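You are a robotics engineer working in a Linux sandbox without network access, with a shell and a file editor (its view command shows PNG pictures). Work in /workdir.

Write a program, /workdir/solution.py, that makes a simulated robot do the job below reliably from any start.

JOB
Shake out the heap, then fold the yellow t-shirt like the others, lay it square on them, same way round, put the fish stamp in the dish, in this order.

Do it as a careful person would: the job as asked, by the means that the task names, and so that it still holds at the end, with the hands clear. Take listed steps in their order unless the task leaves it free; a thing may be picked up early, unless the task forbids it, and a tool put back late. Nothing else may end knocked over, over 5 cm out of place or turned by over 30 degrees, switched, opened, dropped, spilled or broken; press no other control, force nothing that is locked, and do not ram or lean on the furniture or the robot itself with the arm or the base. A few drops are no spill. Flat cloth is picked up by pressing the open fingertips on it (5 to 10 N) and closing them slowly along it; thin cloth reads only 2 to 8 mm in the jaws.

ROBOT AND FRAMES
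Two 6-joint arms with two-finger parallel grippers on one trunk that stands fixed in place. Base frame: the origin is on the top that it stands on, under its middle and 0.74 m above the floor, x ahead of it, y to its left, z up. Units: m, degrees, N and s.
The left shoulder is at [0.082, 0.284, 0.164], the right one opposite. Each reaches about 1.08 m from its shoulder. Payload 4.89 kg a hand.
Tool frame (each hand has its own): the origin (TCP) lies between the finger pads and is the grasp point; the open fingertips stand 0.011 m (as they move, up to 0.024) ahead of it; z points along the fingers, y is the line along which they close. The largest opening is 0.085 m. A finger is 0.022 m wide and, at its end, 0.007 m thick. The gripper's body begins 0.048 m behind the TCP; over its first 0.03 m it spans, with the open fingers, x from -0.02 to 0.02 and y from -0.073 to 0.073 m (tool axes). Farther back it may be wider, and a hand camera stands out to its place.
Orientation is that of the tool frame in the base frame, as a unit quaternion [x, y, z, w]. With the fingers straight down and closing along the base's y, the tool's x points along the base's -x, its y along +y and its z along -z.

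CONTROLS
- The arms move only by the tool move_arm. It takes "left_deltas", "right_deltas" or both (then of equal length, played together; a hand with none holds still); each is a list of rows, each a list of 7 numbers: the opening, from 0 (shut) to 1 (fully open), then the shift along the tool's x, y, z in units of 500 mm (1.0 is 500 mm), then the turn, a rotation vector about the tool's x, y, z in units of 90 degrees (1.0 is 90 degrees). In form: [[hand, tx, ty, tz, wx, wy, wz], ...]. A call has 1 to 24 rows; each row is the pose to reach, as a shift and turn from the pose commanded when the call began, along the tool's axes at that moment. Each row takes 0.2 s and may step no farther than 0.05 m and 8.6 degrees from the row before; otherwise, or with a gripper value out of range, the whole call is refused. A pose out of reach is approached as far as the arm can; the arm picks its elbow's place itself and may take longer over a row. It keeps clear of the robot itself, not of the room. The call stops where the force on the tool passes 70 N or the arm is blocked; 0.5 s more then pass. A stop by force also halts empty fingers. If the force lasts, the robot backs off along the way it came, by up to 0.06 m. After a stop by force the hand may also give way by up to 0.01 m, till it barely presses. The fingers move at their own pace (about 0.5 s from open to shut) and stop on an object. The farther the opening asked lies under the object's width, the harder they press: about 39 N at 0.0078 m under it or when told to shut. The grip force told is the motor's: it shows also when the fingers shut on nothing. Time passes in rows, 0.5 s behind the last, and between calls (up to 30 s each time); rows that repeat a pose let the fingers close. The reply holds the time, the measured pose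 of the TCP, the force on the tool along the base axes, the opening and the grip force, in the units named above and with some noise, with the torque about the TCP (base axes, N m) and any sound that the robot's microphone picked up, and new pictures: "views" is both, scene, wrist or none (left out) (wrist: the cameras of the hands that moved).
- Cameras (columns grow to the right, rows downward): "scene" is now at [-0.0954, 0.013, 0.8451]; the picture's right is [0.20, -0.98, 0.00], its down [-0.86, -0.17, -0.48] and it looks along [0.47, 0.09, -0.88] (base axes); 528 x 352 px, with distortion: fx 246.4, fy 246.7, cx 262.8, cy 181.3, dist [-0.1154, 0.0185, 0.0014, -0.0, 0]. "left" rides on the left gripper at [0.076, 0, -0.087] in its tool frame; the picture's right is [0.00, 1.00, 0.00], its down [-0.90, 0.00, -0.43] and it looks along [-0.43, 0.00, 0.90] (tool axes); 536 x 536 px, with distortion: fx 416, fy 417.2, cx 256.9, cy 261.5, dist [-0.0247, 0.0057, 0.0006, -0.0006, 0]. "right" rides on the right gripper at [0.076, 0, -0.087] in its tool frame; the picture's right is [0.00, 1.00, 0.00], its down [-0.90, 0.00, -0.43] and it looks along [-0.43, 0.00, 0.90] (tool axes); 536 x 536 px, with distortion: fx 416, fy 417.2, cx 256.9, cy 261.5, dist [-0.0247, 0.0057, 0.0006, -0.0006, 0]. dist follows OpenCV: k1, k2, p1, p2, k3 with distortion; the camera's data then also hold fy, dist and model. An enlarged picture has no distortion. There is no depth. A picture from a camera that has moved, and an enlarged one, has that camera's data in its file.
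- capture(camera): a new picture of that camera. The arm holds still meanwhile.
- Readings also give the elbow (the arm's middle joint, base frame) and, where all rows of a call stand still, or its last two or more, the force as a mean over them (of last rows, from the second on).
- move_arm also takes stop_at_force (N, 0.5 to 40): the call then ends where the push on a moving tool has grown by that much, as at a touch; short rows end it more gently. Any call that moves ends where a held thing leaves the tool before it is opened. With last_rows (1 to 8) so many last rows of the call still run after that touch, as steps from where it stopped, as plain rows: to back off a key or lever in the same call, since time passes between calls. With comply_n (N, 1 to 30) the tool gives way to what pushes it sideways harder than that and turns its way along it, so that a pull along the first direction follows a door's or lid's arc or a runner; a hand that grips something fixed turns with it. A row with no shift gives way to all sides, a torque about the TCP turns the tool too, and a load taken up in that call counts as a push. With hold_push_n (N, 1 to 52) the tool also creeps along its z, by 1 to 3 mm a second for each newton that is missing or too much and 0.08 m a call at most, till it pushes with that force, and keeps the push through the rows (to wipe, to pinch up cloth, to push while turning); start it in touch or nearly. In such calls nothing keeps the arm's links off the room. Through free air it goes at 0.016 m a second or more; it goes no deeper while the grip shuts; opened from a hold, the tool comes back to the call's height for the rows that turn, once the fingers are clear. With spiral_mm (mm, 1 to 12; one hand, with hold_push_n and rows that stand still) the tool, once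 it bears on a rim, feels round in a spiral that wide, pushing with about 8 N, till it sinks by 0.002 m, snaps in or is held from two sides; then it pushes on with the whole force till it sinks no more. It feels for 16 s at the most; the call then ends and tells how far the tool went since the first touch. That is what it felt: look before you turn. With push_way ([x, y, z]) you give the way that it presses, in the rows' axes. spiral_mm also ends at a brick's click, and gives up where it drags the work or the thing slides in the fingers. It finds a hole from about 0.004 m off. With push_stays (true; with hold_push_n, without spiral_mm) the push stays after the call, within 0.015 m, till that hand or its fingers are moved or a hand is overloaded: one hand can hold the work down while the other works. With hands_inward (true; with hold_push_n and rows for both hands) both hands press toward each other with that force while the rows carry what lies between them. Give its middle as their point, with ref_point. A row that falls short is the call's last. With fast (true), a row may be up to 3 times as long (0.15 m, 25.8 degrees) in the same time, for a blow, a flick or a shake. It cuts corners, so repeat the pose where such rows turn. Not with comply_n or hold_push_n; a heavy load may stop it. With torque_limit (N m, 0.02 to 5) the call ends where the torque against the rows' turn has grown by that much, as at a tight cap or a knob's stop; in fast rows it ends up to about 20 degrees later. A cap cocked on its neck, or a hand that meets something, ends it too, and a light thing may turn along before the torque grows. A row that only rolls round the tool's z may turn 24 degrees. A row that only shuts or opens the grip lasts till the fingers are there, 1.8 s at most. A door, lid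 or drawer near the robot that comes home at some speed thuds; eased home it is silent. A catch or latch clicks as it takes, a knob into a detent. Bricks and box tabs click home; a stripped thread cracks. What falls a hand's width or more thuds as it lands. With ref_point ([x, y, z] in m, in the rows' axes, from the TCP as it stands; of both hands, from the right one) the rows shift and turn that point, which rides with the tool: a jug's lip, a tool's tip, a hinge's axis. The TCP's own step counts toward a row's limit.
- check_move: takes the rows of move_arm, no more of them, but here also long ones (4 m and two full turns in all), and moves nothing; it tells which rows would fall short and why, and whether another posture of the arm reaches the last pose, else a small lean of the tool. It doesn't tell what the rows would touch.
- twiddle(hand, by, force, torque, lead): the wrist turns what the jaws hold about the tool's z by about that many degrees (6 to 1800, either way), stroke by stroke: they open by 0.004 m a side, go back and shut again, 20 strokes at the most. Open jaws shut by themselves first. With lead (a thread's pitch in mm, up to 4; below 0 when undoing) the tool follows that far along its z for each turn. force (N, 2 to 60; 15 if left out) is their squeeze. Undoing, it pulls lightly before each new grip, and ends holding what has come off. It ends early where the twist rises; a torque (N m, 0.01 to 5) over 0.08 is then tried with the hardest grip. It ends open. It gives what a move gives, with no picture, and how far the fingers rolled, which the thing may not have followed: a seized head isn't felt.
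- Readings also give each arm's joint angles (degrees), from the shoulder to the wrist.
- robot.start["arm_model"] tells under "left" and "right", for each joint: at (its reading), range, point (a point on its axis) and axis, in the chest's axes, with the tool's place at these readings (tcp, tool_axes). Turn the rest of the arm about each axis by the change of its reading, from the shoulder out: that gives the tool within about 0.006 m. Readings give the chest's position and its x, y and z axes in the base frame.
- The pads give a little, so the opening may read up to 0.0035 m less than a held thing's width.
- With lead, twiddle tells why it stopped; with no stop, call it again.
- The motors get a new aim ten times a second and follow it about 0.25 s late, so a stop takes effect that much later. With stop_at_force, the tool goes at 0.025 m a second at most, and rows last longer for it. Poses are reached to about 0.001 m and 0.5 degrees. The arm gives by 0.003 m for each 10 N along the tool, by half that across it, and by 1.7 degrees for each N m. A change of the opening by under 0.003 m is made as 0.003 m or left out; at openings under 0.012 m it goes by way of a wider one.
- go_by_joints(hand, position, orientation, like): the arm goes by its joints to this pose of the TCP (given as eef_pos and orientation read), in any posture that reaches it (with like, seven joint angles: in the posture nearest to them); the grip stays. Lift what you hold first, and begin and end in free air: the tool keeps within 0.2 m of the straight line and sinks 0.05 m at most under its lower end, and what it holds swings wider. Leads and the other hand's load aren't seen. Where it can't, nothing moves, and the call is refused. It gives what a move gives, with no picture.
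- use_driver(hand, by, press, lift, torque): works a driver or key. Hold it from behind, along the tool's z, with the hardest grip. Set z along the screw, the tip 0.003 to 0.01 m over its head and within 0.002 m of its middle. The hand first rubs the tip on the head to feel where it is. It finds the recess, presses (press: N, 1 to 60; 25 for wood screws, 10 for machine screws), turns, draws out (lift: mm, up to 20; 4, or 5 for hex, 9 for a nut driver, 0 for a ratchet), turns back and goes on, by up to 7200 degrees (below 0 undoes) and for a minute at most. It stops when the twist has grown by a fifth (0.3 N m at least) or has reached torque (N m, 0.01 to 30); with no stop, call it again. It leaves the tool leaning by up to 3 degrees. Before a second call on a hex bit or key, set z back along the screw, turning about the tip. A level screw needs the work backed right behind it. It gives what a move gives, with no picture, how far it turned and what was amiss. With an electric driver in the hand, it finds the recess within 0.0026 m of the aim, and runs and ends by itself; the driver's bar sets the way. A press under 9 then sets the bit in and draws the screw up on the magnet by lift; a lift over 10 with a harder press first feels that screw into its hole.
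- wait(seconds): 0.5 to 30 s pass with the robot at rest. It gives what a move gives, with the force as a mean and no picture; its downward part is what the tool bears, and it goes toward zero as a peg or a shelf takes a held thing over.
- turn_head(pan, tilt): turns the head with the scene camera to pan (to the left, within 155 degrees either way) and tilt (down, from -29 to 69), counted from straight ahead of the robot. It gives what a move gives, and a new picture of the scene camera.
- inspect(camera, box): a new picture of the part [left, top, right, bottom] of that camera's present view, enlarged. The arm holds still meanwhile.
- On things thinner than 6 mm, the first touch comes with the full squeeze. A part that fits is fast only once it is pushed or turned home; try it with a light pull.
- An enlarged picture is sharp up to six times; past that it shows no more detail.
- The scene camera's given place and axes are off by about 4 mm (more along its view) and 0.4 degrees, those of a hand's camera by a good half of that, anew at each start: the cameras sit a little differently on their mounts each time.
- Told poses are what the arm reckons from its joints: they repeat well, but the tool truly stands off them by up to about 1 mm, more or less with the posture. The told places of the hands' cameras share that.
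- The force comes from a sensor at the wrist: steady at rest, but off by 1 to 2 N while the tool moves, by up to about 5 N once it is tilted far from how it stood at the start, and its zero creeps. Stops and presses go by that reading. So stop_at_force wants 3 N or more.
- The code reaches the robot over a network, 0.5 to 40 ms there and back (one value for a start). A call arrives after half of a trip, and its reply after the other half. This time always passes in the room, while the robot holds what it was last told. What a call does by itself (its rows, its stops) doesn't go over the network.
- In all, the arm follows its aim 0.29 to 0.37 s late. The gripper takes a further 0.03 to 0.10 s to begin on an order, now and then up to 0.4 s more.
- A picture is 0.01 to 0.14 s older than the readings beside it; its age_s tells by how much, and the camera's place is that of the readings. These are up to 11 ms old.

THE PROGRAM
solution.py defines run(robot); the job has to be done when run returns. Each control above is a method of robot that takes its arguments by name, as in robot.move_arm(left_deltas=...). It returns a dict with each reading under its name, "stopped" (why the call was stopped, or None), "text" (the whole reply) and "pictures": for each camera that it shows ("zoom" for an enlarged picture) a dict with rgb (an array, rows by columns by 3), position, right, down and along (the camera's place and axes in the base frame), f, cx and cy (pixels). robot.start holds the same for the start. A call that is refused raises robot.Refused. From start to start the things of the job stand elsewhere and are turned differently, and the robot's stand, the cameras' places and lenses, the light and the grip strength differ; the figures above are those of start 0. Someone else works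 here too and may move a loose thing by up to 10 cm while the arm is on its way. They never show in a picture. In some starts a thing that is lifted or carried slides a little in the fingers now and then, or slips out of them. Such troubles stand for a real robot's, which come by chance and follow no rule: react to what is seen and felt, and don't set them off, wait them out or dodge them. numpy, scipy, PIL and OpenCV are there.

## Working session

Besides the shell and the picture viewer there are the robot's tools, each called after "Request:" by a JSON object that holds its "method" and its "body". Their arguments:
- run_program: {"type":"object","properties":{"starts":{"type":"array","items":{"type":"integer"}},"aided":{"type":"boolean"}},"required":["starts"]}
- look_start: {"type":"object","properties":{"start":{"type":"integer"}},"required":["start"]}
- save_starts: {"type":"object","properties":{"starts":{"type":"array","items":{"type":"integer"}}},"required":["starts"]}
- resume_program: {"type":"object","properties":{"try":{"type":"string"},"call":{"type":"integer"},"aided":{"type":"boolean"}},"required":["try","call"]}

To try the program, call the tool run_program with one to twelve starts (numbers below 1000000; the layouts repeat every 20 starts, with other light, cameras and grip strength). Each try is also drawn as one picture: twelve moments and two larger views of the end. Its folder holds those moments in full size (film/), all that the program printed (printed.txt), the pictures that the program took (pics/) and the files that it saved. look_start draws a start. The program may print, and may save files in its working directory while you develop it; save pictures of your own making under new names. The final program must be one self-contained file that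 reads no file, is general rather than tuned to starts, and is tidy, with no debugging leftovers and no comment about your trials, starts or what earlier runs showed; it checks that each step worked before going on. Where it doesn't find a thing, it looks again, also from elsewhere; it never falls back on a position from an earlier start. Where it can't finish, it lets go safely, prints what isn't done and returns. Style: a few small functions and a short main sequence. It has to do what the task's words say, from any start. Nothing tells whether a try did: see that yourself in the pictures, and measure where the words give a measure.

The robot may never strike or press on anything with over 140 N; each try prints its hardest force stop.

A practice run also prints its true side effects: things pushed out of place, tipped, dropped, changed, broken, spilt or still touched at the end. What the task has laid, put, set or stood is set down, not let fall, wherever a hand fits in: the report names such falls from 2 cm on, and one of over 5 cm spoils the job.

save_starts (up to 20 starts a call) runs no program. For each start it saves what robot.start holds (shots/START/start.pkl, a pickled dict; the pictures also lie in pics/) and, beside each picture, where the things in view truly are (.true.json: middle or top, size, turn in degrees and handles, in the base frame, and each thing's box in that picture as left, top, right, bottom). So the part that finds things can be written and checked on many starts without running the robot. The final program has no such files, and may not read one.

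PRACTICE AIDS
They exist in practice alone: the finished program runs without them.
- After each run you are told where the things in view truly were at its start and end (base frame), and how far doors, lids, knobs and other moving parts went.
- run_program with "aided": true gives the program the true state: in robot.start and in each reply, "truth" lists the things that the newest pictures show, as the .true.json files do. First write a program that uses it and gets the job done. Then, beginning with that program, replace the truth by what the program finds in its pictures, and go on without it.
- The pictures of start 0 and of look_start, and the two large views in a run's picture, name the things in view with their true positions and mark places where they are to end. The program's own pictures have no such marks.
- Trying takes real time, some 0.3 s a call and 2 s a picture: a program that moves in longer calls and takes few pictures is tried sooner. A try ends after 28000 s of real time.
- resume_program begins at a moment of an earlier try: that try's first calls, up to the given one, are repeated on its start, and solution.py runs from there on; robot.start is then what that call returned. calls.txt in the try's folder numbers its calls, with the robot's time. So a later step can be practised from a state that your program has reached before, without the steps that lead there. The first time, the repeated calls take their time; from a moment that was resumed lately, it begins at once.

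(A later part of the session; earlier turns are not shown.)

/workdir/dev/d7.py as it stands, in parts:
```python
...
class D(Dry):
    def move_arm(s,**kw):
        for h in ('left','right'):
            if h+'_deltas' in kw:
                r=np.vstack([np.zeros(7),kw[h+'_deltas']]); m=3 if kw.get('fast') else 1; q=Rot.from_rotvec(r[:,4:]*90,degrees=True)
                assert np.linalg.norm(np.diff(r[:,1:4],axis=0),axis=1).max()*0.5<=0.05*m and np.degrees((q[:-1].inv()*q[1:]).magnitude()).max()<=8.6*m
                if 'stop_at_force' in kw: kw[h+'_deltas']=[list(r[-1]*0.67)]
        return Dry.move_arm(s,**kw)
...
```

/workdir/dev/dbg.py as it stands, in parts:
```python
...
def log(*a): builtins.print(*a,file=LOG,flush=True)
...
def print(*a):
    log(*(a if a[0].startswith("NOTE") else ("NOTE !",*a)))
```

```bash
cd /workdir; cat dev/mk.sh dev/dbg.py dev/var.py dev/ed.py dev/lg.py dev/show.py dev/dr.sh; ls dev runs | head -150
```

```text
cd /workdir; cat dev/sol.py dev/dbg.py dev/var.py > solution.py

# ---- development only
import time, builtins, traceback
T0=time.time(); LOG=open("log.txt","w"); CUR={}
def log(*a): builtins.print(*a,file=LOG,flush=True)
KEYS=np.array([[0.5925, 0.368, 0.356], [0.5849, 0.3002, 0.3402], [0.539, 0.1542, 0.3299], [0.5659, 0.2053, 0.2687], [0.63, 0.4463, 0.2833], [0.5842, 0.4032, 0.3228], [0.5423, 0.1434, 0.3475], [0.6403, 0.1749, 0.2736], [0.6218, 0.3712, 0.2891], [0.529, 0.1879, 0.2899], [0.5383, 0.2965, 0.2851], [0.4969, 0.2593, 0.3627], [0.6328, 0.3057, 0.3308], [0.6107, 0.3185, 0.3215], [0.4802, 0.2905, 0.3116], [0.5863, 0.3525, 0.3269], [0.5221, 0.2037, 0.372], [0.5274, 0.1904, 0.3638], [0.6138, 0.2161, 0.3083], [0.6173, 0.3657, 0.3213]])
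class Spy:
    def __init__(s,r):
        s.r=r; s.start=dict(r.start); s.Refused=r.Refused; s.n=0
        s.start.setdefault("arm_model",{h:{"point":[[0.06,y,0]]} for h,y in zip(HANDS,(0.42,-0.42))})
    def __getattr__(s,k):
        def f(**kw):
            o=getattr(s.r,k)(**kw); s.n+=1
            names=[x.name for x in traceback.extract_stack() if x.name in globals() and x.name not in("run","fold_shirt","main")]
            t=[t for t in o.get("truth",[]) if t["name"]=="yellow t-shirt"]
            odd=[l for l in o["text"].split("\n") if l and not l.startswith(("left_","right_","chest","head","clock")) and "joints allow" not in l] if k=="move_arm" else []
            log(s.n,"/".join(names),k if k!="move_arm" else "",f"t{o.get('clock')} r{time.time()-T0:.0f}",
                *[f"|{o[h+'_eef_pos']} F{o[h+'_force']} g{o[h+'_finger_gap']*1e3:.1f}/{o[h+'_grasp_force']:.0f}" for h in HANDS if h+"_eef_pos" in o],
                *([f"TRUE {t[0]['own_corners']} {t[0]['neck']} {t[0]['lies_open']} {t[0]['top_z']}"] if t else []),*(["!!",o.get("stopped"),odd] if odd or o.get("stopped") else []))
            return o
        return f
main=run
def run(robot):
    d=np.linalg.norm(KEYS-robot.start.get("left_eef_pos",[0,0,0]),axis=1); v=int(d.argmin()) if d.min()<0.004 else -1
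    P=vary(v); globals().update(P); log("VAR",v,{k:x for k,x in P.items() if not callable(x)})
    try: main(Spy(robot))
    except Exception: log("!! EXC",traceback.format_exc()[-700:])
def print(*a):
    log(*(a if a[0].startswith("NOTE") else ("NOTE !",*a)))
def vary(v):
    P={}
    P["SIDE_IN"],P["SIDE_TILT"],P["SIDE_OPEN"],P["SIDE_SWEEP"]=[(0.014,6,0.5,1),(0.007,0,0.35,0),(0.02,6,0.6,1),(0.014,0,0.5,1)][v%4]
    P["SH_TO"]=[0.06,0.07,0.08][v%3]
    return P
import sys
class Ed:
    def __init__(s,f='/workdir/dev/sol.py'): s.f=f; s.s=open(f).read()
    def __call__(s,a,b):
        assert a in s.s,a
        s.s=s.s.replace(a,b); open(s.f,'w').write(s.s)
    def cut(s,a,b,new):
        i=s.s.index(a); j=s.s.index(b,i) if b else len(s.s); s.s=s.s[:i]+new+s.s[j:]; open(s.f,'w').write(s.s)
import sys,re,glob
for f in sorted(glob.glob(f'/workdir/runs/{sys.argv[1]}*/log.txt'),key=lambda f:(f[14:17],int(re.search(r'start(\d+)',f)[1]))):
    print('##',f.split('/')[-2],end=' '); txt=open(f).read(); body,_,exc=txt.partition('!! EXC')
    for l in body.split('\n'):
        if l.startswith(('VAR','NOTE')): print(l.replace("'",""),end='; '); continue
        g=re.findall(r' g([\d.]+)/(\d+)',l)
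        if g and l.split()[1].endswith('pinch') and float(g[0][0])<20: print(l.split()[0],l.split()[1].split('/')[-2],'/'.join(x[0] for x in g),end='; ')
        if '!!' in l and 'as was asked' not in l: print(l.split()[0],l.split()[1],l[l.index('!!'):][:230],end='; ')
    print(re.findall(r' r(\d+)',body)[-1:],exc.strip().split('\n')[-1][:200])
"""show.py RUN 'r2,r3,l-1' cols width [starts]"""
from vis import *; from mos import mosaic; import glob,sys,re
ims=[]
for d in sorted(glob.glob(f'/workdir/runs/{sys.argv[1]}*'),key=lambda d:(d[14:17],int(re.search(r'start(\d+)',d)[1]))):
    k=re.search(r'start(\d+)',d)[1]
    if len(sys.argv)>5 and k not in sys.argv[5].split(','): continue
    for w in sys.argv[2].split(','):
        fs=[f for f in sorted(glob.glob(d+'/pics/*_'+{'r':'right','l':'left','z':'zoom','s':'scene'}[w[0].lower()]+'.png')) if '/000_' not in f]
        try: fs=eval('fs[%s]'%w[1:])
        except IndexError: continue
        for f in ([fs] if isinstance(fs,str) else fs):
            im=top(load(f),x=(0.66,0.12),y=(0.2,-0.38),res=0.001) if w[0]=='r' else top(load(f),z=0.06,x=(0.54,0.18),y=(0.62,0.233),res=0.000667) if w[0]=='l' else cv2.imread(f)
            cv2.putText(im,k+':'+f.split('/')[-1][:3],(5,30),0,1,(255,0,0),2); ims.append(im)
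mosaic(ims,'/workdir/pics/m.png',int(sys.argv[3]),int(sys.argv[4]))
cd /workdir; for a in "8 0" "3 0" "3 1" "2 1"; do echo -n "== $a: "; python3 dev/d7.py $a | awk 'NF>4' | cut -d' ' -f1,2,5- | tr '\n' ';'; echo; done
dev:
c1.py
c2.py
c3.py
c4.py
d6.py
d7.py
d8.py
d9.py
d9h.py
dbg.py
dr.sh
dry.py
e1.py
e2.py
e3.py
e4.py
e5.py
e6.py
e7.py
ed.py
f1.py
g1.py
g2.py
kin.py
lg.py
lib.py
mk.sh
mos.py
show.py
sol.py
sol_014.py
sol_tuck.py
st.py
var.py
vis.py

runs:
002_start0
003_start0
004_start0
004_start1
004_start2
004_start3
005_start0
005_start1
005_start10
005_start11
005_start2
005_start3
005_start4
005_start5
005_start6
005_start7
005_start8
005_start9
006_start0
006_start1
006_start2
006_start3
006_start4
006_start5
006_start6
006_start7
006_start8
006_start9
007_start0
007_start1
007_start2
007_start3
007_start4
007_start6
007_start7
007_start9
008_start12
008_start13
008_start14
008_start15
008_start16
008_start17
008_start18
008_start19
008_start22
008_start23
008_start27
008_start28
009_start0
009_start1
009_start10
009_start11
009_start2
009_start3
009_start4
009_start5
009_start6
009_start7
009_start8
009_start9
010_start0
010_start1
010_start2
010_start3
010_start4
010_start5
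010_start6
010_start7
011_start0
011_start1
011_start2
011_start3
011_start4
011_start5
011_start6
011_start7
012_start0
012_start1
012_start10
012_start11
012_start12
012_start14
012_start17
012_start18
012_start2
012_start3
012_start8
012_start9
013_start0
013_start14
013_start3
013_start8
014_start0
014_start1
014_start2
014_start3
014_start4
014_start5
014_start6
014_start7
015_start0
016_start0
017_start10
017_start11
017_start12
017_start13
017_start14
017_start15
017_start16
017_start17
017_start18
017_start19
```

```bash
cd /workdir; python3 dev/lg.py 019; ls runs/019_start9 runs/019_start9/pics; cat runs/019_start9/log.txt | cut -c1-230
```

```text
## 019_start8 VAR 8 {SIDE_IN: 0.014, SIDE_TILT: 6, SIDE_OPEN: 0.5, SIDE_SWEEP: 1, SH_TO: 0.08}; 6 spread 6.7/3.2; 16 lay_flat 2.9/6.1; NOTE [0.438 0.322 0.322]; 26 fold_over 2.0/2.3; NOTE [0.441 0.261 0.257]; 32 fold_over 2.3/4.1; NOTE [0.439 0.2   0.196 0.204]; 38 fold_over 6.4/3.5; NOTE [0.231 0.206 0.206 0.208]; 45 stack 7.5/8.7; NOTE lift 0.064 0.0072 0.0081; NOTE end 0.0067 0.0075; ['1389'] 
## 019_start9 VAR 9 {SIDE_IN: 0.007, SIDE_TILT: 0, SIDE_OPEN: 0.35, SIDE_SWEEP: 0, SH_TO: 0.06}; 6 spread 4.3/6.5; 16 lay_flat 1.9/1.7; NOTE [0.433 0.318 0.314]; 27 fold_over 2.4/1.9; NOTE [0.442 0.255 0.249]; 32 fold_over 14.9/15.1; 33 fold_over 4.1/6.5; NOTE [0.435 0.19  0.18  0.199]; 39 fold_over 3.1/3.1; NOTE [0.223 0.194 0.196 0.199]; 46 stack 6.7/6.7; NOTE lift 0.048 0.0065 0.0065; NOTE end 0.006 0.006; ['1306'] 
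## 019_start10 VAR 10 {SIDE_IN: 0.02, SIDE_TILT: 6, SIDE_OPEN: 0.6, SIDE_SWEEP: 1, SH_TO: 0.07}; 6 spread 7.6/5.8; 9 shake_out/spread !! stopped in row 8 (left hand): the held thing left the tool; the commanded pose is now the measured one ['stopped in row 8 (left hand): the held thing left the tool; the commanded pose is now the measured one']; ['311'] <run_path>.Failed: a hand does not hold the shirt
## 019_start11 VAR 11 {SIDE_IN: 0.014, SIDE_TILT: 0, SIDE_OPEN: 0.5, SIDE_SWEEP: 1, SH_TO: 0.08}; 6 spread 6.3/3.3; 16 lay_flat 2.2/1.9; NOTE [0.437 0.32  0.322]; 26 fold_over 3.0/3.3; NOTE [0.446 0.256 0.252]; 32 fold_over 1.9/3.3; NOTE [0.436 0.191 0.187 0.2  ]; 38 fold_over 3.3/5.9; NOTE [0.242 0.197 0.195 0.2  ]; 45 stack 8.1/8.5; NOTE lift 0.064 0.0081 0.0067; NOTE end 0.0067 0.0048; ['1336'] 
## 019_start12 VAR 12 {SIDE_IN: 0.014, SIDE_TILT: 6, SIDE_OPEN: 0.5, SIDE_SWEEP: 1, SH_TO: 0.06}; 6 spread 6.1/2.5; 16 lay_flat 2.5/4.0; NOTE [0.437 0.316 0.314]; 26 fold_over 3.2/4.0; NOTE [0.44  0.262 0.254]; 31 fold_side/fold_over/pinch !! stopped in row 24 (right hand): the force on the tool passed its limit at 70 N (the readings are from after the stop); the commanded pose is now the measured one ['stops so far: 1, the hardest at 70 N', 'stopped in row 24 (righ; ['902'] <run_path>.Failed: stopped in row 24 (right hand): the force on the tool passed its limit at 70 N (the readings are from after the stop); the commanded pose is now the measured one
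## 019_start13 VAR 13 {SIDE_IN: 0.007, SIDE_TILT: 0, SIDE_OPEN: 0.35, SIDE_SWEEP: 0, SH_TO: 0.07}; 6 spread 6.5/2.9; 16 lay_flat 2.5/2.1; NOTE [0.438 0.318 0.318]; 26 fold_over 2.5/3.2; NOTE [0.445 0.256 0.252]; 31 fold_over 19.6/19.2; 32 fold_over 2.5/3.2; NOTE [0.435 0.184 0.182 0.189]; 38 fold_over 2.9/2.9; NOTE [0.232 0.187 0.189 0.191]; 45 stack 8.7/8.4; NOTE lift 0.064 0.008 0.0076; NOTE end 0.0076 0.0076; ['1306'] 
## 019_start14 VAR 14 {SIDE_IN: 0.02, SIDE_TILT: 6, SIDE_OPEN: 0.6, SIDE_SWEEP: 1, SH_TO: 0.08}; 6 spread 6.9/3.3; 16 lay_flat 7.6/2.6; ['676'] <run_path>.Failed: a hand does not hold the shirt
## 019_start15 VAR 15 {SIDE_IN: 0.014, SIDE_TILT: 0, SIDE_OPEN: 0.5, SIDE_SWEEP: 1, SH_TO: 0.06}; 6 spread 4.0/5.2; 16 lay_flat 2.4/2.4; NOTE [0.443 0.322 0.322]; 26 fold_over 2.4/4.0; NOTE [0.448 0.262 0.256]; 31 fold_over 16.4/12.8; 32 fold_over 2.4/3.6; NOTE [0.444 0.196 0.188 0.203]; 38 fold_over 3.2/2.4; NOTE [0.233 0.202 0.202 0.204]; 45 stack 8.4/8.4; NOTE lift 0.064 0.008 0.0076; NOTE end 0.0076 0.0076; ['1372'] 
## 019_start16 VAR 16 {SIDE_IN: 0.014, SIDE_TILT: 6, SIDE_OPEN: 0.5, SIDE_SWEEP: 1, SH_TO: 0.07}; 6 spread 3.5/6.7; 16 lay_flat 1.9/7.7; 17 shake_out/lay_flat !! stopped in row 4 (right hand): the held thing left the tool; the commanded pose is now the measured one ['stopped in row 4 (right hand): the held thing left the tool; the commanded pose is now the measured one']; ['595'] <run_path>.Failed: stopped in row 4 (right hand): the held thing left the tool; the commanded pose is now the measured one
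## 019_start17 VAR 17 {SIDE_IN: 0.007, SIDE_TILT: 0, SIDE_OPEN: 0.35, SIDE_SWEEP: 0, SH_TO: 0.08}; 6 spread 3.2/6.4; 16 lay_flat 2.0/1.6; NOTE [0.438 0.32  0.312]; 27 fold_over 2.4/3.6; NOTE [0.442 0.256 0.25 ]; 32 fold_over 19.2/18.8; 33 fold_over 2.4/2.0; NOTE [0.436 0.184 0.176 0.19 ]; 39 fold_in_half/fold_over/pinch !! stopped in row 6 (left hand): the force on the tool passed its limit at 70 N (the readings are from after the stop); the commanded pose is now the measured one ['stops so far: 1, the hardest at 70 N', 'stopped in row 6 (left ha; ['957'] <run_path>.Failed: stopped in row 6 (left hand): the force on the tool passed its limit at 70 N (the readings are from after the stop); the commanded pose is now the measured one
## 019_start18 VAR 18 {SIDE_IN: 0.02, SIDE_TILT: 6, SIDE_OPEN: 0.6, SIDE_SWEEP: 1, SH_TO: 0.06}; 6 spread 2.9/6.1; 16 lay_flat 1.7/1.7; NOTE [0.439 0.316 0.308]; 27 fold_over 2.3/2.3; NOTE [0.44  0.273 0.265]; 33 fold_over 2.3/2.3; NOTE [0.435 0.22  0.21  0.222]; ['937'] <run_path>.Failed: the shirt does not lie straight
## 019_start19 VAR 19 {SIDE_IN: 0.014, SIDE_TILT: 0, SIDE_OPEN: 0.5, SIDE_SWEEP: 1, SH_TO: 0.07}; 6 spread 5.9/4.0; 16 lay_flat 2.0/2.0; NOTE [0.44  0.324 0.324]; 26 fold_over 2.9/3.3; NOTE [0.451 0.262 0.258]; 32 fold_over 2.0/2.9; NOTE [0.443 0.196 0.19  0.2  ]; 38 fold_over 3.5/2.9; NOTE [0.226 0.202 0.198 0.204]; 45 stack 7.3/7.3; NOTE lift 0.054 0.0068 0.0064; NOTE end 0.0064 0.0053; NOTE ! Trying the stamp again: the stamp is not in the hand.; ['1370'] 
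runs/019_start9:
calls.txt
film
film.png
log.txt
pics
printed.txt
solution.py

runs/019_start9/pics:
000_left.json
000_left.png
000_right.json
000_right.png
000_scene.json
000_scene.png
002_left.json
002_left.png
003_right.json
003_right.png
004_right.json
004_right.png
020_right.json
020_right.png
026_scene.json
026_scene.png
027_zoom.json
027_zoom.png
035_right.json
035_right.png
042_right.json
042_right.png
051_right.json
051_right.png
060_right.json
060_right.png
061_left.json
061_left.png
072_left.json
072_left.png
079_left.json
079_left.png
081_left.json
081_left.png
084_left.json
084_left.png
094_left.json
094_left.png
VAR 9 {'SIDE_IN': 0.007, 'SIDE_TILT': 0, 'SIDE_OPEN': 0.35, 'SIDE_SWEEP': 0, 'SH_TO': 0.06}
1 find_room/survey  t2.7 r2 |[0.3676, 0.3801, 0.4225] F[1.3, -0.1, 0.2] g85.2/0 |[0.4266, -0.0998, 0.4929] F[0.3, -0.3, 0.8] g85.2/0 TRUE [[0.506, -0.11, 0.001], [0.434, -0.119, 0.001], [0.378, -0.016, 0.001], [0.482, -0.191, 0.00
2 find_room/survey capture tNone r4 TRUE [[0.506, -0.11, 0.001], [0.434, -0.119, 0.001], [0.378, -0.016, 0.001], [0.482, -0.191, 0.001]] [0.343, -0.092, 0.005] 0.2 0.111
3 find_room/survey capture tNone r5 TRUE [[0.506, -0.11, 0.001], [0.434, -0.119, 0.001], [0.378, -0.016, 0.001], [0.482, -0.191, 0.001]] [0.343, -0.092, 0.005] 0.2 0.111
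4 shake_out/find_cloth/survey capture tNone r5 TRUE [[0.506, -0.11, 0.001], [0.434, -0.119, 0.001], [0.378, -0.016, 0.001], [0.482, -0.191, 0.001]] [0.343, -0.092, 0.005] 0.2 0.111
5 shake_out/spread/pinch  t8.7 r32 |[0.3878, -0.0186, 0.0266] F[-2.6, -0.4, 12.5] g27.1/2 |[0.49, -0.1935, 0.0265] F[2.0, 2.0, 12.3] g23.5/2 TRUE [[0.506, -0.11, 0.001], [0.434, -0.119, 0.001], [0.379, -0.017, 0.001], [0.487, -0.1
6 shake_out/spread/pinch  t15.1 r147 |[0.388, -0.0188, 0.0271] F[-2.8, -0.8, 10.5] g4.3/4 |[0.4897, -0.1935, 0.0271] F[2.5, 0.8, 11.1] g6.5/8 TRUE [[0.506, -0.111, 0.001], [0.434, -0.119, 0.001], [0.385, -0.013, 0.006], [0.489, -0
7 shake_out/spread  t17.8 r209 |[0.5118, 0.0109, 0.3837] F[-0.2, -0.1, -0.4] g2.9/35 |[0.512, -0.1827, 0.3836] F[0.4, 0.3, -0.4] g5.5/6 TRUE [[0.461, -0.205, 0.102], [0.547, -0.013, 0.077], [0.512, 0.016, 0.362], [0.512, -0.18, 0.
8 shake_out/spread  t23.0 r293 |[0.5116, 0.1233, 0.3842] F[-0.1, -0.7, -0.3] g2.9/35 |[0.5115, -0.2959, 0.3838] F[0.4, 1.1, -0.3] g5.5/6 TRUE [[0.516, -0.254, 0.09], [0.527, 0.038, 0.086], [0.511, 0.129, 0.363], [0.512, -0.294, 0.
9 shake_out/spread  t27.3 r354 |[0.512, 0.1629, 0.3844] F[-0.1, -2.9, -0.4] g2.9/35 |[0.5125, -0.3346, 0.3833] F[0.4, 3.0, 0.1] g2.9/35 TRUE [[0.525, -0.215, 0.086], [0.533, 0.077, 0.101], [0.512, 0.168, 0.363], [0.512, -0.332, 0.
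10 shake_out/spread  t28.2 r365 |[0.5518, 0.1531, 0.3836] F[-0.4, -0.9, -0.5] g2.9/36 |[0.5512, -0.3252, 0.3845] F[0.4, 1.2, 0.0] g2.9/34 TRUE [[0.573, -0.218, 0.075], [0.589, 0.081, 0.092], [0.552, 0.158, 0.362], [0.551, -0.323, 
11 shake_out/spread/shake  t30.5 r396 |[0.5515, 0.1533, 0.3837] F[-0.1, -1.0, -0.3] g2.9/35 |[0.5513, -0.3257, 0.3841] F[0.1, 1.2, 0.5] g2.9/35 TRUE [[0.559, -0.218, 0.074], [0.568, 0.081, 0.09], [0.551, 0.159, 0.362], [0.551, -0.
12 shake_out/spread  t34.8 r453 |[0.2643, 0.1556, 0.0394] F[2.4, -0.5, 0.2] g2.9/34 |[0.2629, -0.3242, 0.0414] F[0.1, 0.8, 1.0] g2.9/35 TRUE [[0.532, -0.229, 0.006], [0.516, 0.086, 0.013], [0.253, 0.161, 0.02], [0.252, -0.322, 0.0
13 shake_out/spread/let_go  t36.2 r467 |[0.2718, 0.1555, 0.0928] F[1.5, 0.4, 0.1] g30.0/0 |[0.2711, -0.3246, 0.0941] F[-0.3, 0.1, 0.9] g30.0/0 TRUE [[0.535, -0.231, 0.005], [0.507, 0.085, 0.013], [0.25, 0.137, 0.007], [0.251, -0.3
14 shake_out/find_cloth/survey  t39.5 r471 |[0.3682, 0.381, 0.4224] F[1.1, 0.1, -0.2] g85.2/0 |[0.4274, -0.1005, 0.4941] F[0.0, 0.0, 0.0] g84.7/0 TRUE [[0.535, -0.231, 0.005], [0.507, 0.085, 0.013], [0.25, 0.137, 0.007], [0.251, -
15 shake_out/find_cloth/survey capture tNone r472 TRUE [[0.535, -0.231, 0.005], [0.507, 0.085, 0.013], [0.25, 0.137, 0.007], [0.251, -0.325, 0.013]] [0.323, -0.096, 0.002] 0.72 0.026
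16 shake_out/lay_flat/pinch  t46.2 r516 |[0.5145, 0.074, 0.0261] F[-1.9, 1.4, 10.2] g1.9/30 |[0.5384, -0.2171, 0.0259] F[-0.8, -0.1, 5.9] g1.7/35 TRUE [[0.539, -0.229, 0.001], [0.514, 0.083, 0.011], [0.25, 0.138, 0.007], [0.265, -
17 shake_out/lay_flat  t49.0 r553 |[0.4211, 0.0742, 0.4724] F[0.1, -0.2, -0.5] g1.9/30 |[0.4213, -0.2136, 0.4742] F[0.1, 0.0, -0.2] g1.7/34 TRUE [[0.421, -0.226, 0.449], [0.421, 0.083, 0.457], [0.484, 0.12, 0.112], [0.458, -0.252,
18 shake_out/lay_flat/shake  t51.3 r579 |[0.4215, 0.0737, 0.473] F[0.0, 0.2, 0.2] g1.9/30 |[0.422, -0.2136, 0.474] F[0.0, 0.0, 0.4] g1.7/35 TRUE [[0.422, -0.226, 0.449], [0.421, 0.083, 0.458], [0.467, 0.106, 0.109], [0.454, -0.23,
19 shake_out/lay_flat/print_faces_robot turn_head t52.5 r599 |[0.4217, 0.0737, 0.4729] F[-0.2, 0.2, 0.2] g1.9/30 |[0.4218, -0.2137, 0.4741] F[0.2, 0.3, 0.1] g1.7/35 TRUE [[0.421, -0.226, 0.449], [0.422, 0.083, 0.458], [0.457, 0.11
20 shake_out/lay_flat/print_faces_robot inspect tNone r600 TRUE [[0.421, -0.226, 0.449], [0.422, 0.083, 0.458], [0.458, 0.111, 0.108], [0.45, -0.227, 0.109]] [0.42, -0.064, 0.026] 0.14 0.459
21 shake_out/lay_flat  t58.2 r665 |[0.4923, -0.2, 0.3286] F[-2.3, -0.2, -1.0] g1.9/30 |[0.2124, -0.1967, 0.3257] F[-1.0, 0.0, 0.6] g1.7/35 TRUE [[0.196, -0.215, 0.312], [0.501, -0.209, 0.317], [0.582, -0.291, 0.006], [0.181, -0.32
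22 shake_out/lay_flat  t61.2 r705 |[0.494, 0.1292, 0.0296] F[-0.3, -0.5, 0.2] g1.9/29 |[0.2074, 0.1281, 0.0309] F[-0.1, -0.2, 0.4] g1.7/34 TRUE [[0.196, 0.125, 0.006], [0.503, 0.127, 0.015], [0.591, -0.196, -0.011], [0.188, -0.219
23 shake_out/lay_flat/let_go  t62.7 r716 |[0.4936, 0.1302, 0.084] F[-0.4, 0.6, -0.5] g30.0/0 |[0.2087, 0.1299, 0.0859] F[-0.2, 0.1, 0.2] g29.5/0 TRUE [[0.192, 0.12, 0.006], [0.511, 0.13, 0.008], [0.59, -0.196, -0.011], [0.188, -0.
24 check_shape/find_cloth/survey  t68.2 r723 |[0.3681, 0.381, 0.4233] F[1.2, 0.7, -0.1] g84.7/0 |[0.4264, -0.1005, 0.4938] F[-0.4, 0.1, 0.7] g82.8/0 TRUE [[0.192, 0.12, 0.006], [0.511, 0.13, 0.008], [0.59, -0.196, -0.011], [0.188,
25 check_shape/find_cloth/survey  t69.0 r725 |[0.3682, 0.3809, 0.4232] F[1.2, 0.8, 0.2] g84.7/0 |[0.4264, -0.1004, 0.4937] F[-0.3, 0.2, 0.4] g82.8/0 TRUE [[0.192, 0.12, 0.006], [0.511, 0.13, 0.008], [0.59, -0.196, -0.011], [0.188,
26 check_shape/find_cloth/survey capture tNone r726 TRUE [[0.192, 0.12, 0.006], [0.511, 0.13, 0.008], [0.59, -0.196, -0.011], [0.188, -0.219, 0.017]] [0.362, -0.293, 0.002] 0.96 0.032
NOTE [0.433 0.318 0.314]
27 fold_side/fold_over/pinch  t75.1 r764 |[0.5095, 0.1171, 0.0266] F[-3.0, 0.0, 10.4] g2.4/35 |[0.5604, -0.2184, 0.0263] F[1.4, 0.1, 7.8] g1.9/35 TRUE [[0.205, 0.13, 0.01], [0.508, 0.127, 0.011], [0.583, -0.205, -0.007], [0.195, -
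28 fold_side/fold_over  t78.2 r812 |[0.4033, 0.1184, 0.0326] F[-1.5, 0.5, -0.2] g2.4/34 |[0.3617, -0.217, 0.035] F[1.6, 0.0, 0.0] g1.9/34 TRUE [[0.205, 0.13, 0.01], [0.411, 0.128, 0.018], [0.403, -0.216, 0.014], [0.195, -0.216, 0.
29 fold_side/fold_over/let_go  t79.7 r825 |[0.3973, 0.1206, 0.0862] F[-2.1, 0.3, -0.6] g29.5/0 |[0.3555, -0.2151, 0.0881] F[1.3, 0.0, -0.5] g30.0/0 TRUE [[0.204, 0.129, 0.01], [0.404, 0.128, 0.02], [0.406, -0.222, 0.017], [0.195, 
30 check_shape/find_cloth/survey  t83.9 r829 |[0.3677, 0.3805, 0.4233] F[1.1, 0.0, 0.0] g85.2/0 |[0.4272, -0.1004, 0.4935] F[-0.3, 0.0, 1.1] g84.7/0 TRUE [[0.204, 0.129, 0.01], [0.404, 0.128, 0.02], [0.406, -0.222, 0.017], [0.195,
31 check_shape/find_cloth/survey capture tNone r831 TRUE [[0.204, 0.129, 0.01], [0.404, 0.128, 0.02], [0.406, -0.222, 0.017], [0.195, -0.216, 0.017]] [0.369, -0.291, 0.002] 0.74 0.031
NOTE [0.442 0.255 0.249]
32 fold_side/fold_over/pinch  t89.8 r867 |[0.2193, 0.1175, 0.0266] F[2.7, -1.3, 11.4] g14.9/2 |[0.1789, -0.2104, 0.0294] F[3.0, 0.4, 14.4] g15.1/3 TRUE [[0.214, 0.128, 0.001], [0.404, 0.128, 0.02], [0.406, -0.221, 0.017], [0.194, 
33 fold_side/fold_over/pinch  t95.5 r939 |[0.2189, 0.1177, 0.0266] F[0.4, -1.3, 11.6] g4.1/7 |[0.1788, -0.2105, 0.0294] F[3.6, -0.2, 14.2] g6.5/7 TRUE [[0.218, 0.127, 0.001], [0.396, 0.129, 0.02], [0.4, -0.219, 0.017], [0.188, -0.
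34 fold_side/fold_over  t98.2 r964 |[0.3355, 0.1183, 0.0326] F[1.0, 0.4, 1.2] g3.6/4 |[0.3629, -0.2119, 0.0336] F[-0.8, 0.3, 1.8] g3.1/35 TRUE [[0.323, 0.126, 0.01], [0.396, 0.129, 0.02], [0.401, -0.219, 0.016], [0.358, -0.217, 0.
35 fold_side/fold_over/let_go  t99.6 r974 |[0.3412, 0.1202, 0.0858] F[1.3, 0.1, -0.1] g29.5/0 |[0.3683, -0.2059, 0.0858] F[-0.3, -0.2, 0.7] g30.0/0 TRUE [[0.323, 0.124, 0.018], [0.396, 0.129, 0.02], [0.413, -0.216, 0.016], [0.367,
36 check_shape/find_cloth/survey  t103.1 r976 |[0.3685, 0.381, 0.4226] F[0.9, 0.3, 0.0] g85.2/0 |[0.4273, -0.1006, 0.4937] F[0.2, -0.2, 0.6] g85.2/0 TRUE [[0.323, 0.124, 0.018], [0.396, 0.129, 0.02], [0.413, -0.216, 0.016], [0.367
37 check_shape/find_cloth/survey capture tNone r978 TRUE [[0.323, 0.124, 0.018], [0.396, 0.129, 0.02], [0.413, -0.216, 0.016], [0.367, -0.212, 0.007]] [0.37, -0.287, 0.002] 0.55 0.028
NOTE [0.435 0.19  0.18  0.199]
38 fold_in_half/fold_over/pinch  t108.7 r982 |[0.4369, 0.1426, 0.044] F[-0.1, 0.3, 0.9] g42.7/0 |[0.2822, 0.1344, 0.047] F[0.5, 0.4, 0.0] g42.7/0 TRUE [[0.323, 0.124, 0.018], [0.396, 0.129, 0.02], [0.413, -0.216, 0.016], [0.367, -
39 fold_in_half/fold_over/pinch  t114.9 r1020 |[0.4386, 0.1293, 0.0268] F[0.2, 1.5, 11.0] g3.1/35 |[0.283, 0.1211, 0.0282] F[0.9, 1.9, 7.3] g3.1/34 TRUE [[0.332, 0.128, 0.02], [0.401, 0.135, 0.02], [0.412, -0.213, 0.016], [0.366, 
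40 fold_in_half/fold_over  t119.4 r1058 |[0.4489, -0.2343, 0.0414] F[1.4, 0.8, 0.5] g3.1/35 |[0.2999, -0.245, 0.0453] F[1.0, 0.2, 0.4] g3.1/35 TRUE [[0.34, -0.241, 0.012], [0.411, -0.245, 0.037], [0.413, -0.216, 0.01], [0.367, -0.
41 fold_in_half/fold_over/let_go  t121.3 r1070 |[0.4547, -0.2353, 0.0954] F[1.3, 0.1, 0.0] g30.0/0 |[0.3037, -0.2501, 0.0993] F[0.6, -0.1, 0.4] g30.0/0 TRUE [[0.34, -0.241, 0.009], [0.405, -0.255, 0.006], [0.413, -0.216, 0.013], [
42 check_shape/find_cloth/survey  t126.8 r1076 |[0.3682, 0.3809, 0.4224] F[1.2, 0.3, -0.2] g83.5/0 |[0.4265, -0.101, 0.4939] F[0.3, -0.2, 0.6] g85.2/0 TRUE [[0.34, -0.241, 0.009], [0.405, -0.255, 0.006], [0.413, -0.216, 0.013], [0
43 check_shape/find_cloth/survey capture tNone r1077 TRUE [[0.34, -0.241, 0.009], [0.405, -0.255, 0.006], [0.413, -0.216, 0.013], [0.367, -0.209, 0.006]] [0.37, -0.286, 0.002] 0.3 0.045
NOTE [0.223 0.194 0.196 0.199]
44 find_pile/find_cloth/survey capture tNone r1078 TRUE [[0.34, -0.241, 0.009], [0.405, -0.255, 0.006], [0.413, -0.216, 0.013], [0.367, -0.209, 0.006]] [0.37, -0.286, 0.002] 0.3 0.045
45 stack/pinch  t133.1 r1088 |[0.4524, -0.2582, 0.0426] F[2.0, 0.8, 0.9] g51.1/0 |[0.2939, -0.2665, 0.0459] F[0.5, -0.2, 1.0] g51.1/0 TRUE [[0.34, -0.241, 0.009], [0.405, -0.255, 0.006], [0.413, -0.216, 0.013], [0.367, -0.209, 0.0
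46 stack/pinch  t135.6 r1115 |[0.4524, -0.2425, 0.0286] F[2.2, -3.2, 15.5] g6.7/27 |[0.2951, -0.2493, 0.0305] F[0.3, -4.1, 17.2] g6.7/26 TRUE [[0.341, -0.248, 0.006], [0.411, -0.259, 0.024], [0.412, -0.222, 0.01], [0.368, -0.216, 
47 stack  t136.8 r1132 |[0.4513, -0.2303, 0.0713] F[1.4, 0.7, -0.4] g6.5/25 |[0.2933, -0.2385, 0.0753] F[0.5, -0.2, 0.0] g6.5/24 TRUE [[0.337, -0.239, 0.045], [0.407, -0.245, 0.067], [0.41, -0.214, 0.037], [0.366, -0.214, 0.018]] 
NOTE lift 0.048 0.0065 0.0065
48 stack  t141.7 r1187 |[0.5253, 0.5002, 0.2808] F[-1.9, -1.1, 0.2] g6.0/23 |[0.5048, 0.3382, 0.2772] F[2.1, 1.7, -1.8] g6.0/24 TRUE [[0.518, 0.391, 0.265], [0.531, 0.459, 0.271], [0.527, 0.473, 0.226], [0.524, 0.434, 0.206]] [0.5
49 stack  t144.8 r1225 |[0.3554, 0.5204, 0.0926] F[3.6, -1.1, 2.4] g6.0/23 |[0.3353, 0.3582, 0.0902] F[1.4, 1.4, 1.2] g6.0/23 TRUE [[0.336, 0.413, 0.08], [0.348, 0.482, 0.083], [0.352, 0.495, 0.057], [0.369, 0.452, 0.065]] [0.354,
NOTE end 0.006 0.006
50 stack/let_go  t146.2 r1239 |[0.3625, 0.5186, 0.1445] F[2.2, 0.9, 0.0] g30.0/0 |[0.3402, 0.3503, 0.1408] F[0.8, -0.6, 0.0] g30.0/0 TRUE [[0.3, 0.423, 0.068], [0.298, 0.482, 0.061], [0.353, 0.494, 0.061], [0.37, 0.451, 0.067]] [0
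51 find_pile/find_cloth/survey  t149.7 r1247 |[0.3677, 0.3808, 0.4227] F[1.0, 0.4, -0.3] g84.7/0 |[0.4269, -0.1004, 0.4935] F[-0.1, -0.5, 0.7] g85.2/0 TRUE [[0.3, 0.423, 0.069], [0.298, 0.482, 0.061], [0.353, 0.494, 0.061], [0.37,
52 find_pile/find_cloth/survey capture tNone r1248 TRUE [[0.3, 0.423, 0.069], [0.298, 0.482, 0.061], [0.353, 0.494, 0.061], [0.37, 0.451, 0.067]] [0.286, 0.458, 0.063] 0.28 0.09
53 pat_down  t152.9 r1257 |[0.3895, 0.4418, 0.1324] F[1.4, 0.3, -0.3] g63.6/0 |[0.4269, -0.1004, 0.4936] F[-0.6, -0.2, 0.6] g85.2/0 TRUE [[0.3, 0.422, 0.068], [0.298, 0.482, 0.061], [0.353, 0.494, 0.061], [0.37, 0.451, 0.067]] [0.
54 pat_down  t154.7 r1264 |[0.4236, 0.438, 0.133] F[1.3, 0.3, 0.0] g63.6/0 |[0.4268, -0.1004, 0.4935] F[-0.1, -0.3, 0.9] g85.2/0 TRUE [[0.3, 0.422, 0.068], [0.298, 0.482, 0.061], [0.353, 0.494, 0.061], [0.37, 0.451, 0.067]] [0.286
55 pat_down  t156.6 r1271 |[0.4585, 0.4332, 0.1331] F[1.2, 0.2, -0.1] g63.6/0 |[0.4268, -0.1004, 0.4935] F[-0.2, -0.5, 0.4] g85.2/0 TRUE [[0.3, 0.422, 0.068], [0.298, 0.482, 0.061], [0.353, 0.494, 0.061], [0.37, 0.451, 0.067]] [0.
56 pat_down  t158.5 r1277 |[0.4898, 0.4293, 0.1334] F[1.6, 0.5, -0.7] g63.6/0 |[0.4269, -0.1004, 0.4935] F[-0.3, -0.2, 0.8] g85.2/0 TRUE [[0.3, 0.422, 0.068], [0.298, 0.482, 0.061], [0.353, 0.494, 0.061], [0.37, 0.451, 0.067]] [0.
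57 find_pile/find_cloth/survey  t161.0 r1280 |[0.3679, 0.381, 0.4228] F[1.6, 0.5, -0.5] g85.2/0 |[0.4268, -0.1004, 0.4936] F[-0.2, -0.3, 0.5] g85.2/0 TRUE [[0.3, 0.422, 0.068], [0.298, 0.482, 0.061], [0.353, 0.494, 0.061], [0.37, 
58 find_pile/find_cloth/survey capture tNone r1281 TRUE [[0.3, 0.422, 0.068], [0.298, 0.482, 0.061], [0.353, 0.494, 0.061], [0.37, 0.451, 0.067]] [0.286, 0.458, 0.063] 0.28 0.088
59 put_stamp/find_stamp_and_dish  t162.9 r1283 |[0.3785, 0.2016, 0.2913] F[1.1, 0.5, 0.2] g85.2/0 |[0.4268, -0.1005, 0.4936] F[-0.1, -0.2, 0.7] g85.2/0 TRUE [[0.3, 0.422, 0.068], [0.298, 0.482, 0.061], [0.353, 0.494, 0.061], [0.37
60 put_stamp/find_stamp_and_dish capture tNone r1284 TRUE [[0.3, 0.422, 0.068], [0.298, 0.482, 0.061], [0.353, 0.494, 0.061], [0.37, 0.451, 0.067]] [0.286, 0.458, 0.063] 0.28 0.088
61 put_stamp/move_stamp  t167.4 r1287 |[0.2637, 0.2423, 0.099] F[1.5, 1.0, 0.9] g49.7/0 |[0.4268, -0.1003, 0.4936] F[-0.3, -0.3, 0.5] g85.2/0 TRUE [[0.3, 0.422, 0.068], [0.298, 0.482, 0.061], [0.353, 0.494, 0.061], [0.37, 0.451, 0
62 put_stamp/move_stamp capture tNone r1288 TRUE [[0.3, 0.422, 0.068], [0.298, 0.482, 0.061], [0.353, 0.494, 0.061], [0.37, 0.451, 0.067]] [0.286, 0.458, 0.063] 0.28 0.088
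63 put_stamp/move_stamp  t168.6 r1289 |[0.2641, 0.2407, 0.0709] F[1.2, 1.2, 0.9] g49.7/0 |[0.4268, -0.1002, 0.4936] F[-0.3, -0.6, 0.7] g85.2/0 TRUE [[0.3, 0.422, 0.068], [0.298, 0.482, 0.061], [0.353, 0.494, 0.061], [0.37, 0.451, 
64 put_stamp/move_stamp  t170.6 r1291 |[0.2641, 0.2409, 0.0383] F[0.9, 1.3, 1.0] g49.7/0 |[0.4268, -0.1003, 0.4936] F[-0.2, -0.6, 0.9] g85.2/0 TRUE [[0.3, 0.422, 0.068], [0.298, 0.482, 0.061], [0.353, 0.494, 0.061], [0.37, 0.451, 
65 put_stamp/move_stamp  t171.7 r1292 |[0.264, 0.2409, 0.0384] F[1.4, 1.1, 1.6] g30.0/36 |[0.4268, -0.1003, 0.4936] F[-0.1, -0.5, 0.8] g85.2/0 TRUE [[0.3, 0.422, 0.068], [0.298, 0.482, 0.061], [0.353, 0.494, 0.061], [0.37, 0.451, 
66 put_stamp/move_stamp  t175.3 r1297 |[0.4181, 0.2335, 0.0678] F[2.0, 0.9, -0.1] g30.0/34 |[0.4268, -0.1003, 0.4936] F[-0.1, -0.4, 0.8] g85.2/0 TRUE [[0.3, 0.422, 0.068], [0.298, 0.482, 0.061], [0.353, 0.494, 0.061], [0.37, 0.451
67 put_stamp/move_stamp  t178.1 r1300 |[0.4181, 0.2334, 0.0426] F[2.4, 0.6, 2.2] g30.0/35 |[0.4268, -0.1003, 0.4936] F[-0.1, -0.3, 0.8] g85.2/0 TRUE [[0.3, 0.422, 0.068], [0.298, 0.482, 0.061], [0.353, 0.494, 0.061], [0.37, 0.451,
68 put_stamp/move_stamp  t179.1 r1303 |[0.4181, 0.2334, 0.0426] F[2.3, 0.4, 0.5] g38.9/0 |[0.4268, -0.1003, 0.4936] F[-0.1, -0.4, 0.6] g85.2/0 TRUE [[0.3, 0.422, 0.068], [0.298, 0.482, 0.061], [0.353, 0.494, 0.061], [0.37, 0.451, 
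69 put_stamp/move_stamp  t180.2 r1304 |[0.4169, 0.2308, 0.1199] F[2.0, 0.6, 0.1] g38.9/0 |[0.4268, -0.1002, 0.4935] F[-0.3, -0.4, 0.9] g85.2/0 TRUE [[0.3, 0.422, 0.068], [0.298, 0.482, 0.061], [0.353, 0.494, 0.061], [0.37, 0.451, 
70 put_stamp/find_stamp_and_dish  t181.9 r1305 |[0.3782, 0.1998, 0.2927] F[1.1, 0.3, -0.2] g85.2/0 |[0.4267, -0.1002, 0.4935] F[-0.1, -0.4, 0.8] g85.2/0 TRUE [[0.3, 0.422, 0.068], [0.298, 0.482, 0.061], [0.353, 0.494, 0.061], [0.3
71 put_stamp/find_stamp_and_dish capture tNone r1306 TRUE [[0.3, 0.422, 0.068], [0.298, 0.482, 0.061], [0.353, 0.494, 0.061], [0.37, 0.451, 0.067]] [0.286, 0.458, 0.063] 0.28 0.088
```

View /workdir/start0/pics/000_scene.png

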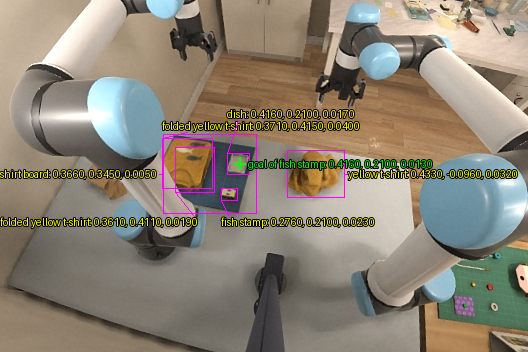

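```bash
cd /workdir; sed -n 1,12p runs/019_start9/calls.txt | cut -c1-400; cat > dev/w1.py <<'E'
import glob,re,sys
for f in sorted(glob.glob('/workdir/runs/01[4-9]*/log.txt')):
    prev=None;t0=0
    out=[]
    for l in open(f):
        g=re.findall(r' g([\d.]+)/(\d+)',l); t=re.search(r' t([\d.]+) r(\d+)',l)
        if not g or not t: continue
        F=re.findall(r'F\[[-\d.]+, [-\d.]+, ([-\d.]+)\]',l)
        if l.split()[1].endswith('pinch') and float(g[0][0])<10:
            out.append(f"{l.split()[1].split('/')[-2][:6]} from{prev[0][0]} dt{float(t[1])-t0:.1f} "+' '.join(f'{a}/{b}' for a,b in g))
        prev=g;t0=float(t[1])
    print(f.split('/')[-2],' | '.join(out))
E
python3 dev/w1.py
```

```text
1 2.7 s move_arm
2 2.7 s capture
3 2.8 s capture
4 2.8 s capture
5 8.7 s move_arm
6 15.1 s move_arm
7 17.8 s move_arm
8 23.0 s move_arm
9 27.3 s move_arm
10 28.2 s move_arm
11 30.5 s move_arm
12 34.8 s move_arm
014_start0 spread from22.3 dt6.1 5.9/6 2.9/38 | lay_fl from84.8 dt6.5 2.3/39 2.0/38 | fold_o from83.2 dt10.3 2.3/6 4.3/9 | fold_o from11.2 dt5.7 2.9/9 4.3/12 | fold_o from33.7 dt7.8 2.9/38 5.2/6 | stack from70.0 dt6.9 7.9/15 7.9/17
014_start1 spread from21.6 dt1.8 3.7/21 3.7/21 | lay_fl from85.1 dt10.2 2.3/21 6.9/2 | fold_o from83.3 dt10.4 2.8/8 3.7/8 | fold_o from85.1 dt6.0 9.7/2 9.2/1 | fold_o from9.7 dt5.6 2.8/6 3.2/21 | fold_o from32.9 dt7.7 3.9/5 4.4/8 | stack from76.4 dt3.3 7.6/19 9.7/19
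014_start2 spread from15.7 dt5.6 3.5/27 6.1/6 | lay_fl from85.1 dt11.0 1.9/27 5.1/3 | fold_o from85.1 dt10.5 3.5/6 4.0/26 | fold_o from12.0 dt5.7 3.5/3 4.0/6 | fold_o from34.4 dt7.4 4.8/4 4.5/5 | stack from64.3 dt3.3 8.3/27 8.8/27
014_start3 spread from23.7 dt6.0 3.0/36 6.3/6 | lay_fl from85.1 dt6.2 1.5/34 1.9/34 | fold_o from85.1 dt10.6 3.3/6 3.0/4 | fold_o from11.8 dt5.7 4.1/13 3.0/5 | fold_o from34.4 dt7.4 5.6/4 3.0/36 | stack from68.4 dt7.0 8.1/13 8.1/25
014_start4 spread from20.5 dt6.1 6.7/9 2.6/39 | lay_fl from85.1 dt5.8 2.6/39 1.9/39 | fold_o from85.1 dt10.5 2.9/9 2.9/8 | fold_o from11.2 dt5.7 2.6/6 3.2/14 | fold_o from34.6 dt7.8 5.1/8 5.1/5
014_start5 spread from21.1 dt6.3 4.3/6 2.4/38 | lay_fl from85.3 dt6.3 2.8/38 2.0/39 | fold_o from83.6 dt10.7 2.8/11 3.2/38 | fold_o from85.3 dt6.8 2.0/39 2.8/39 | fold_o from34.0 dt7.6 4.1/8 3.2/9 | stack from63.6 dt3.6 7.6/32 7.6/37
014_start6 spread from21.6 dt6.1 3.2/41 6.0/8 | lay_fl from85.3 dt6.2 1.5/40 2.4/41 | fold_o from85.3 dt10.8 3.2/9 3.6/9 | fold_o from11.2 dt5.7 2.0/40 3.6/10 | fold_o from34.4 dt7.5 4.8/7 1.5/41 | stack from67.2 dt6.9 8.0/19 8.8/29
014_start7 spread from21.1 dt6.0 6.1/4 6.4/4 | lay_fl from85.1 dt6.1 1.9/20 1.9/20 | fold_o from85.1 dt10.7 4.0/5 2.9/6 | fold_o from11.2 dt5.6 3.2/6 2.9/23 | fold_o from32.8 dt7.2 6.1/6 3.2/23 | stack from76.5 dt3.4 8.3/23 9.6/21
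015_start0 stack from70.0 dt6.9 7.2/16 7.9/39
016_start0 stack from83.2 dt3.1 7.6/31 8.8/38
017_start10 spread from23.0 dt6.0 7.2/5 3.2/22 | lay_fl from85.0 dt10.3 7.6/4 2.2/22 | fold_o from83.5 dt10.4 3.2/7 3.6/4 | fold_o from10.8 dt1.0 4.3/13 6.5/14 | fold_o from32.8 dt7.5 4.0/5 4.3/6 | stack from85.3 dt4.0 7.2/12 13.0/21
017_start11 spread from21.5 dt6.1 4.1/36 3.7/8 | lay_fl from85.1 dt6.2 2.2/35 2.2/36 | fold_o from85.1 dt10.7 4.1/23 4.1/13
017_start12 spread from20.9 dt6.1 5.8/6 2.5/30 | lay_fl from85.3 dt10.4 2.5/30 6.1/3 | fold_o from85.3 dt10.2 3.6/5 3.6/9
017_start13 spread from22.4 dt6.0 7.2/6 3.2/36 | lay_fl from85.1 dt5.9 2.5/36 1.5/36 | fold_o from85.1 dt10.3 2.9/6 4.4/9 | fold_o from10.8 dt5.7 2.9/9 2.5/10 | fold_o from33.6 dt7.0 4.4/6 1.5/36 | stack from83.2 dt3.4 8.4/36 8.7/36
017_start14 spread from22.1 dt6.1 7.3/6 5.9/6
017_start15 spread from20.8 dt6.1 4.0/31 4.4/8 | lay_fl from85.2 dt10.4 2.4/30 6.0/4 | fold_o from85.2 dt10.6 3.2/6 4.0/11 | fold_o from84.8 dt11.0 2.8/4 3.6/8 | fold_o from34.0 dt7.6 3.6/10 4.8/8 | stack from83.2 dt3.9 8.4/25 9.6/30
017_start16 spread from23.2 dt2.3 3.5/20 4.0/20 | lay_fl from85.1 dt10.6 1.9/21 6.1/3 | fold_o from83.2 dt10.4 2.9/4 4.8/5 | fold_o from12.0 dt5.6 3.5/7 1.9/21
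017_start17 spread from22.4 dt6.0 5.2/3 6.4/6 | lay_fl from84.8 dt6.5 2.4/29 1.6/29 | fold_o from85.2 dt10.4 3.2/4 3.2/3 | fold_o from11.6 dt5.6 2.8/5 2.0/4
017_start18 spread from22.0 dt6.1 2.9/45 6.7/5 | lay_fl from85.3 dt6.9 1.7/45 1.7/44 | fold_o from85.3 dt10.1 2.9/6 2.9/5 | fold_o from11.3 dt5.7 4.1/16 2.3/11 | fold_o from33.6 dt7.9 4.1/8 4.3/6 | stack from85.3 dt3.2 7.5/43 7.5/32
017_start19 spread from20.5 dt6.3 5.3/10 3.3/44 | lay_fl from85.1 dt5.8 2.4/44 1.5/44 | fold_o from83.2 dt15.1 2.9/14 3.5/8 | fold_o from10.3 dt5.6 2.9/7 2.0/13
017_start8 spread from23.2 dt6.1 6.4/7 4.3/5 | lay_fl from85.3 dt10.4 2.9/11 5.2/4 | fold_o from85.3 dt10.6 3.5/9 3.5/4 | fold_o from11.6 dt5.7 2.3/8 3.5/26
017_start9 spread from23.5 dt6.0 2.9/35 6.0/10 | lay_fl from84.7 dt6.3 1.9/30 1.7/30 | fold_o from85.2 dt10.4 2.9/12 3.6/14 | fold_o from10.3 dt5.7 4.1/13 4.1/14 | fold_o from33.6 dt7.6 3.6/7 4.3/6 | stack from85.2 dt4.3 7.7/28 10.1/33
018_start0 stack from51.1 dt7.1 8.5/7 7.6/35
019_start10 spread from26.3 dt6.4 7.6/5 5.8/2
019_start11 spread from25.9 dt6.5 6.3/6 3.3/36 | lay_fl from85.1 dt6.1 2.2/36 1.9/34 | fold_o from83.6 dt9.9 3.0/12 3.3/36 | fold_o from22.6 dt1.7 1.9/36 3.3/35 | fold_o from42.5 dt7.4 3.3/35 5.9/5 | stack from68.4 dt3.3 8.1/32 8.5/27
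019_start12 spread from26.3 dt6.2 6.1/5 2.5/30 | lay_fl from85.3 dt10.8 2.5/30 4.0/6 | fold_o from83.2 dt10.1 3.2/30 4.0/8
019_start13 spread from26.4 dt6.2 6.5/4 2.9/36 | lay_fl from84.7 dt5.9 2.5/36 2.1/36 | fold_o from85.1 dt5.9 2.5/36 3.2/36 | fold_o from19.6 dt1.7 2.5/35 3.2/36 | fold_o from42.8 dt2.8 2.9/36 2.9/32 | stack from66.9 dt3.9 8.7/29 8.4/28
019_start14 spread from27.7 dt6.5 6.9/8 3.3/21 | lay_fl from85.1 dt10.5 7.6/2 2.6/9
019_start15 spread from26.0 dt6.1 4.0/31 5.2/4 | lay_fl from85.2 dt6.3 2.4/31 2.4/21 | fold_o from85.2 dt10.0 2.4/31 4.0/6 | fold_o from16.4 dt5.7 2.4/14 3.6/10 | fold_o from42.0 dt3.5 3.2/31 2.4/31 | stack from67.2 dt3.6 8.4/31 8.4/22
019_start16 spread from27.5 dt6.5 3.5/21 6.7/4 | lay_fl from85.1 dt11.1 1.9/17 7.7/3
019_start17 spread from27.2 dt6.4 3.2/29 6.4/6 | lay_fl from84.8 dt5.9 2.0/25 1.6/23 | fold_o from84.8 dt6.0 2.4/29 3.6/29 | fold_o from19.2 dt1.6 2.4/29 2.0/29
019_start18 spread from27.3 dt6.3 2.9/45 6.1/6 | lay_fl from85.3 dt6.2 1.7/45 1.7/45 | fold_o from85.3 dt5.6 2.3/45 2.3/45 | fold_o from33.9 dt1.9 2.3/44 2.3/44
019_start19 spread from26.4 dt6.0 5.9/7 4.0/7 | lay_fl from85.1 dt5.6 2.0/44 2.0/44 | fold_o from84.7 dt9.9 2.9/9 3.3/6 | fold_o from22.4 dt1.6 2.0/44 2.9/44 | fold_o from44.0 dt7.2 3.5/10 2.9/44 | stack from56.8 dt2.7 7.3/31 7.3/26
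019_start8 spread from27.3 dt6.5 6.7/6 3.2/26 | lay_fl from85.3 dt11.1 2.9/22 6.1/3 | fold_o from85.3 dt6.0 2.0/25 2.3/26 | fold_o from23.5 dt1.9 2.3/26 4.1/26 | fold_o from44.4 dt7.1 6.4/9 3.5/26 | stack from67.9 dt2.9 7.5/24 8.7/26
019_start9 spread from27.1 dt6.4 4.3/4 6.5/8 | lay_fl from85.2 dt6.7 1.9/30 1.7/35 | fold_o from84.7 dt6.1 2.4/35 1.9/35 | fold_o from14.9 dt5.7 4.1/7 6.5/7 | fold_o from42.7 dt6.2 3.1/35 3.1/34 | stack from51.1 dt2.5 6.7/27 6.7/26
```

```bash
cd /workdir; cat > dev/var.py <<'E'
def exp(robot):
    def row(g,z=0): return [g,0,0,-z/0.5,0,0,0]
    robot.move_arm(left_deltas=[row(0.045)],right_deltas=[row(0,0.003)])
    robot.move_arm(left_deltas=[row(0)],right_deltas=[row(0)])
    robot.move_arm(left_deltas=[row(0,0.003)],right_deltas=[row(0.045),row(0)])
    robot.move_arm(left_deltas=[row(0.045),row(0)],right_deltas=[row(0),row(0)])
    o=robot.move_arm(left_deltas=[row(0,0.02)],right_deltas=[row(0,0.02)])
    log(o["text"])
def vary(v):
    return {"main":exp}
E
sh dev/mk.sh
```

```text
(no output)
```

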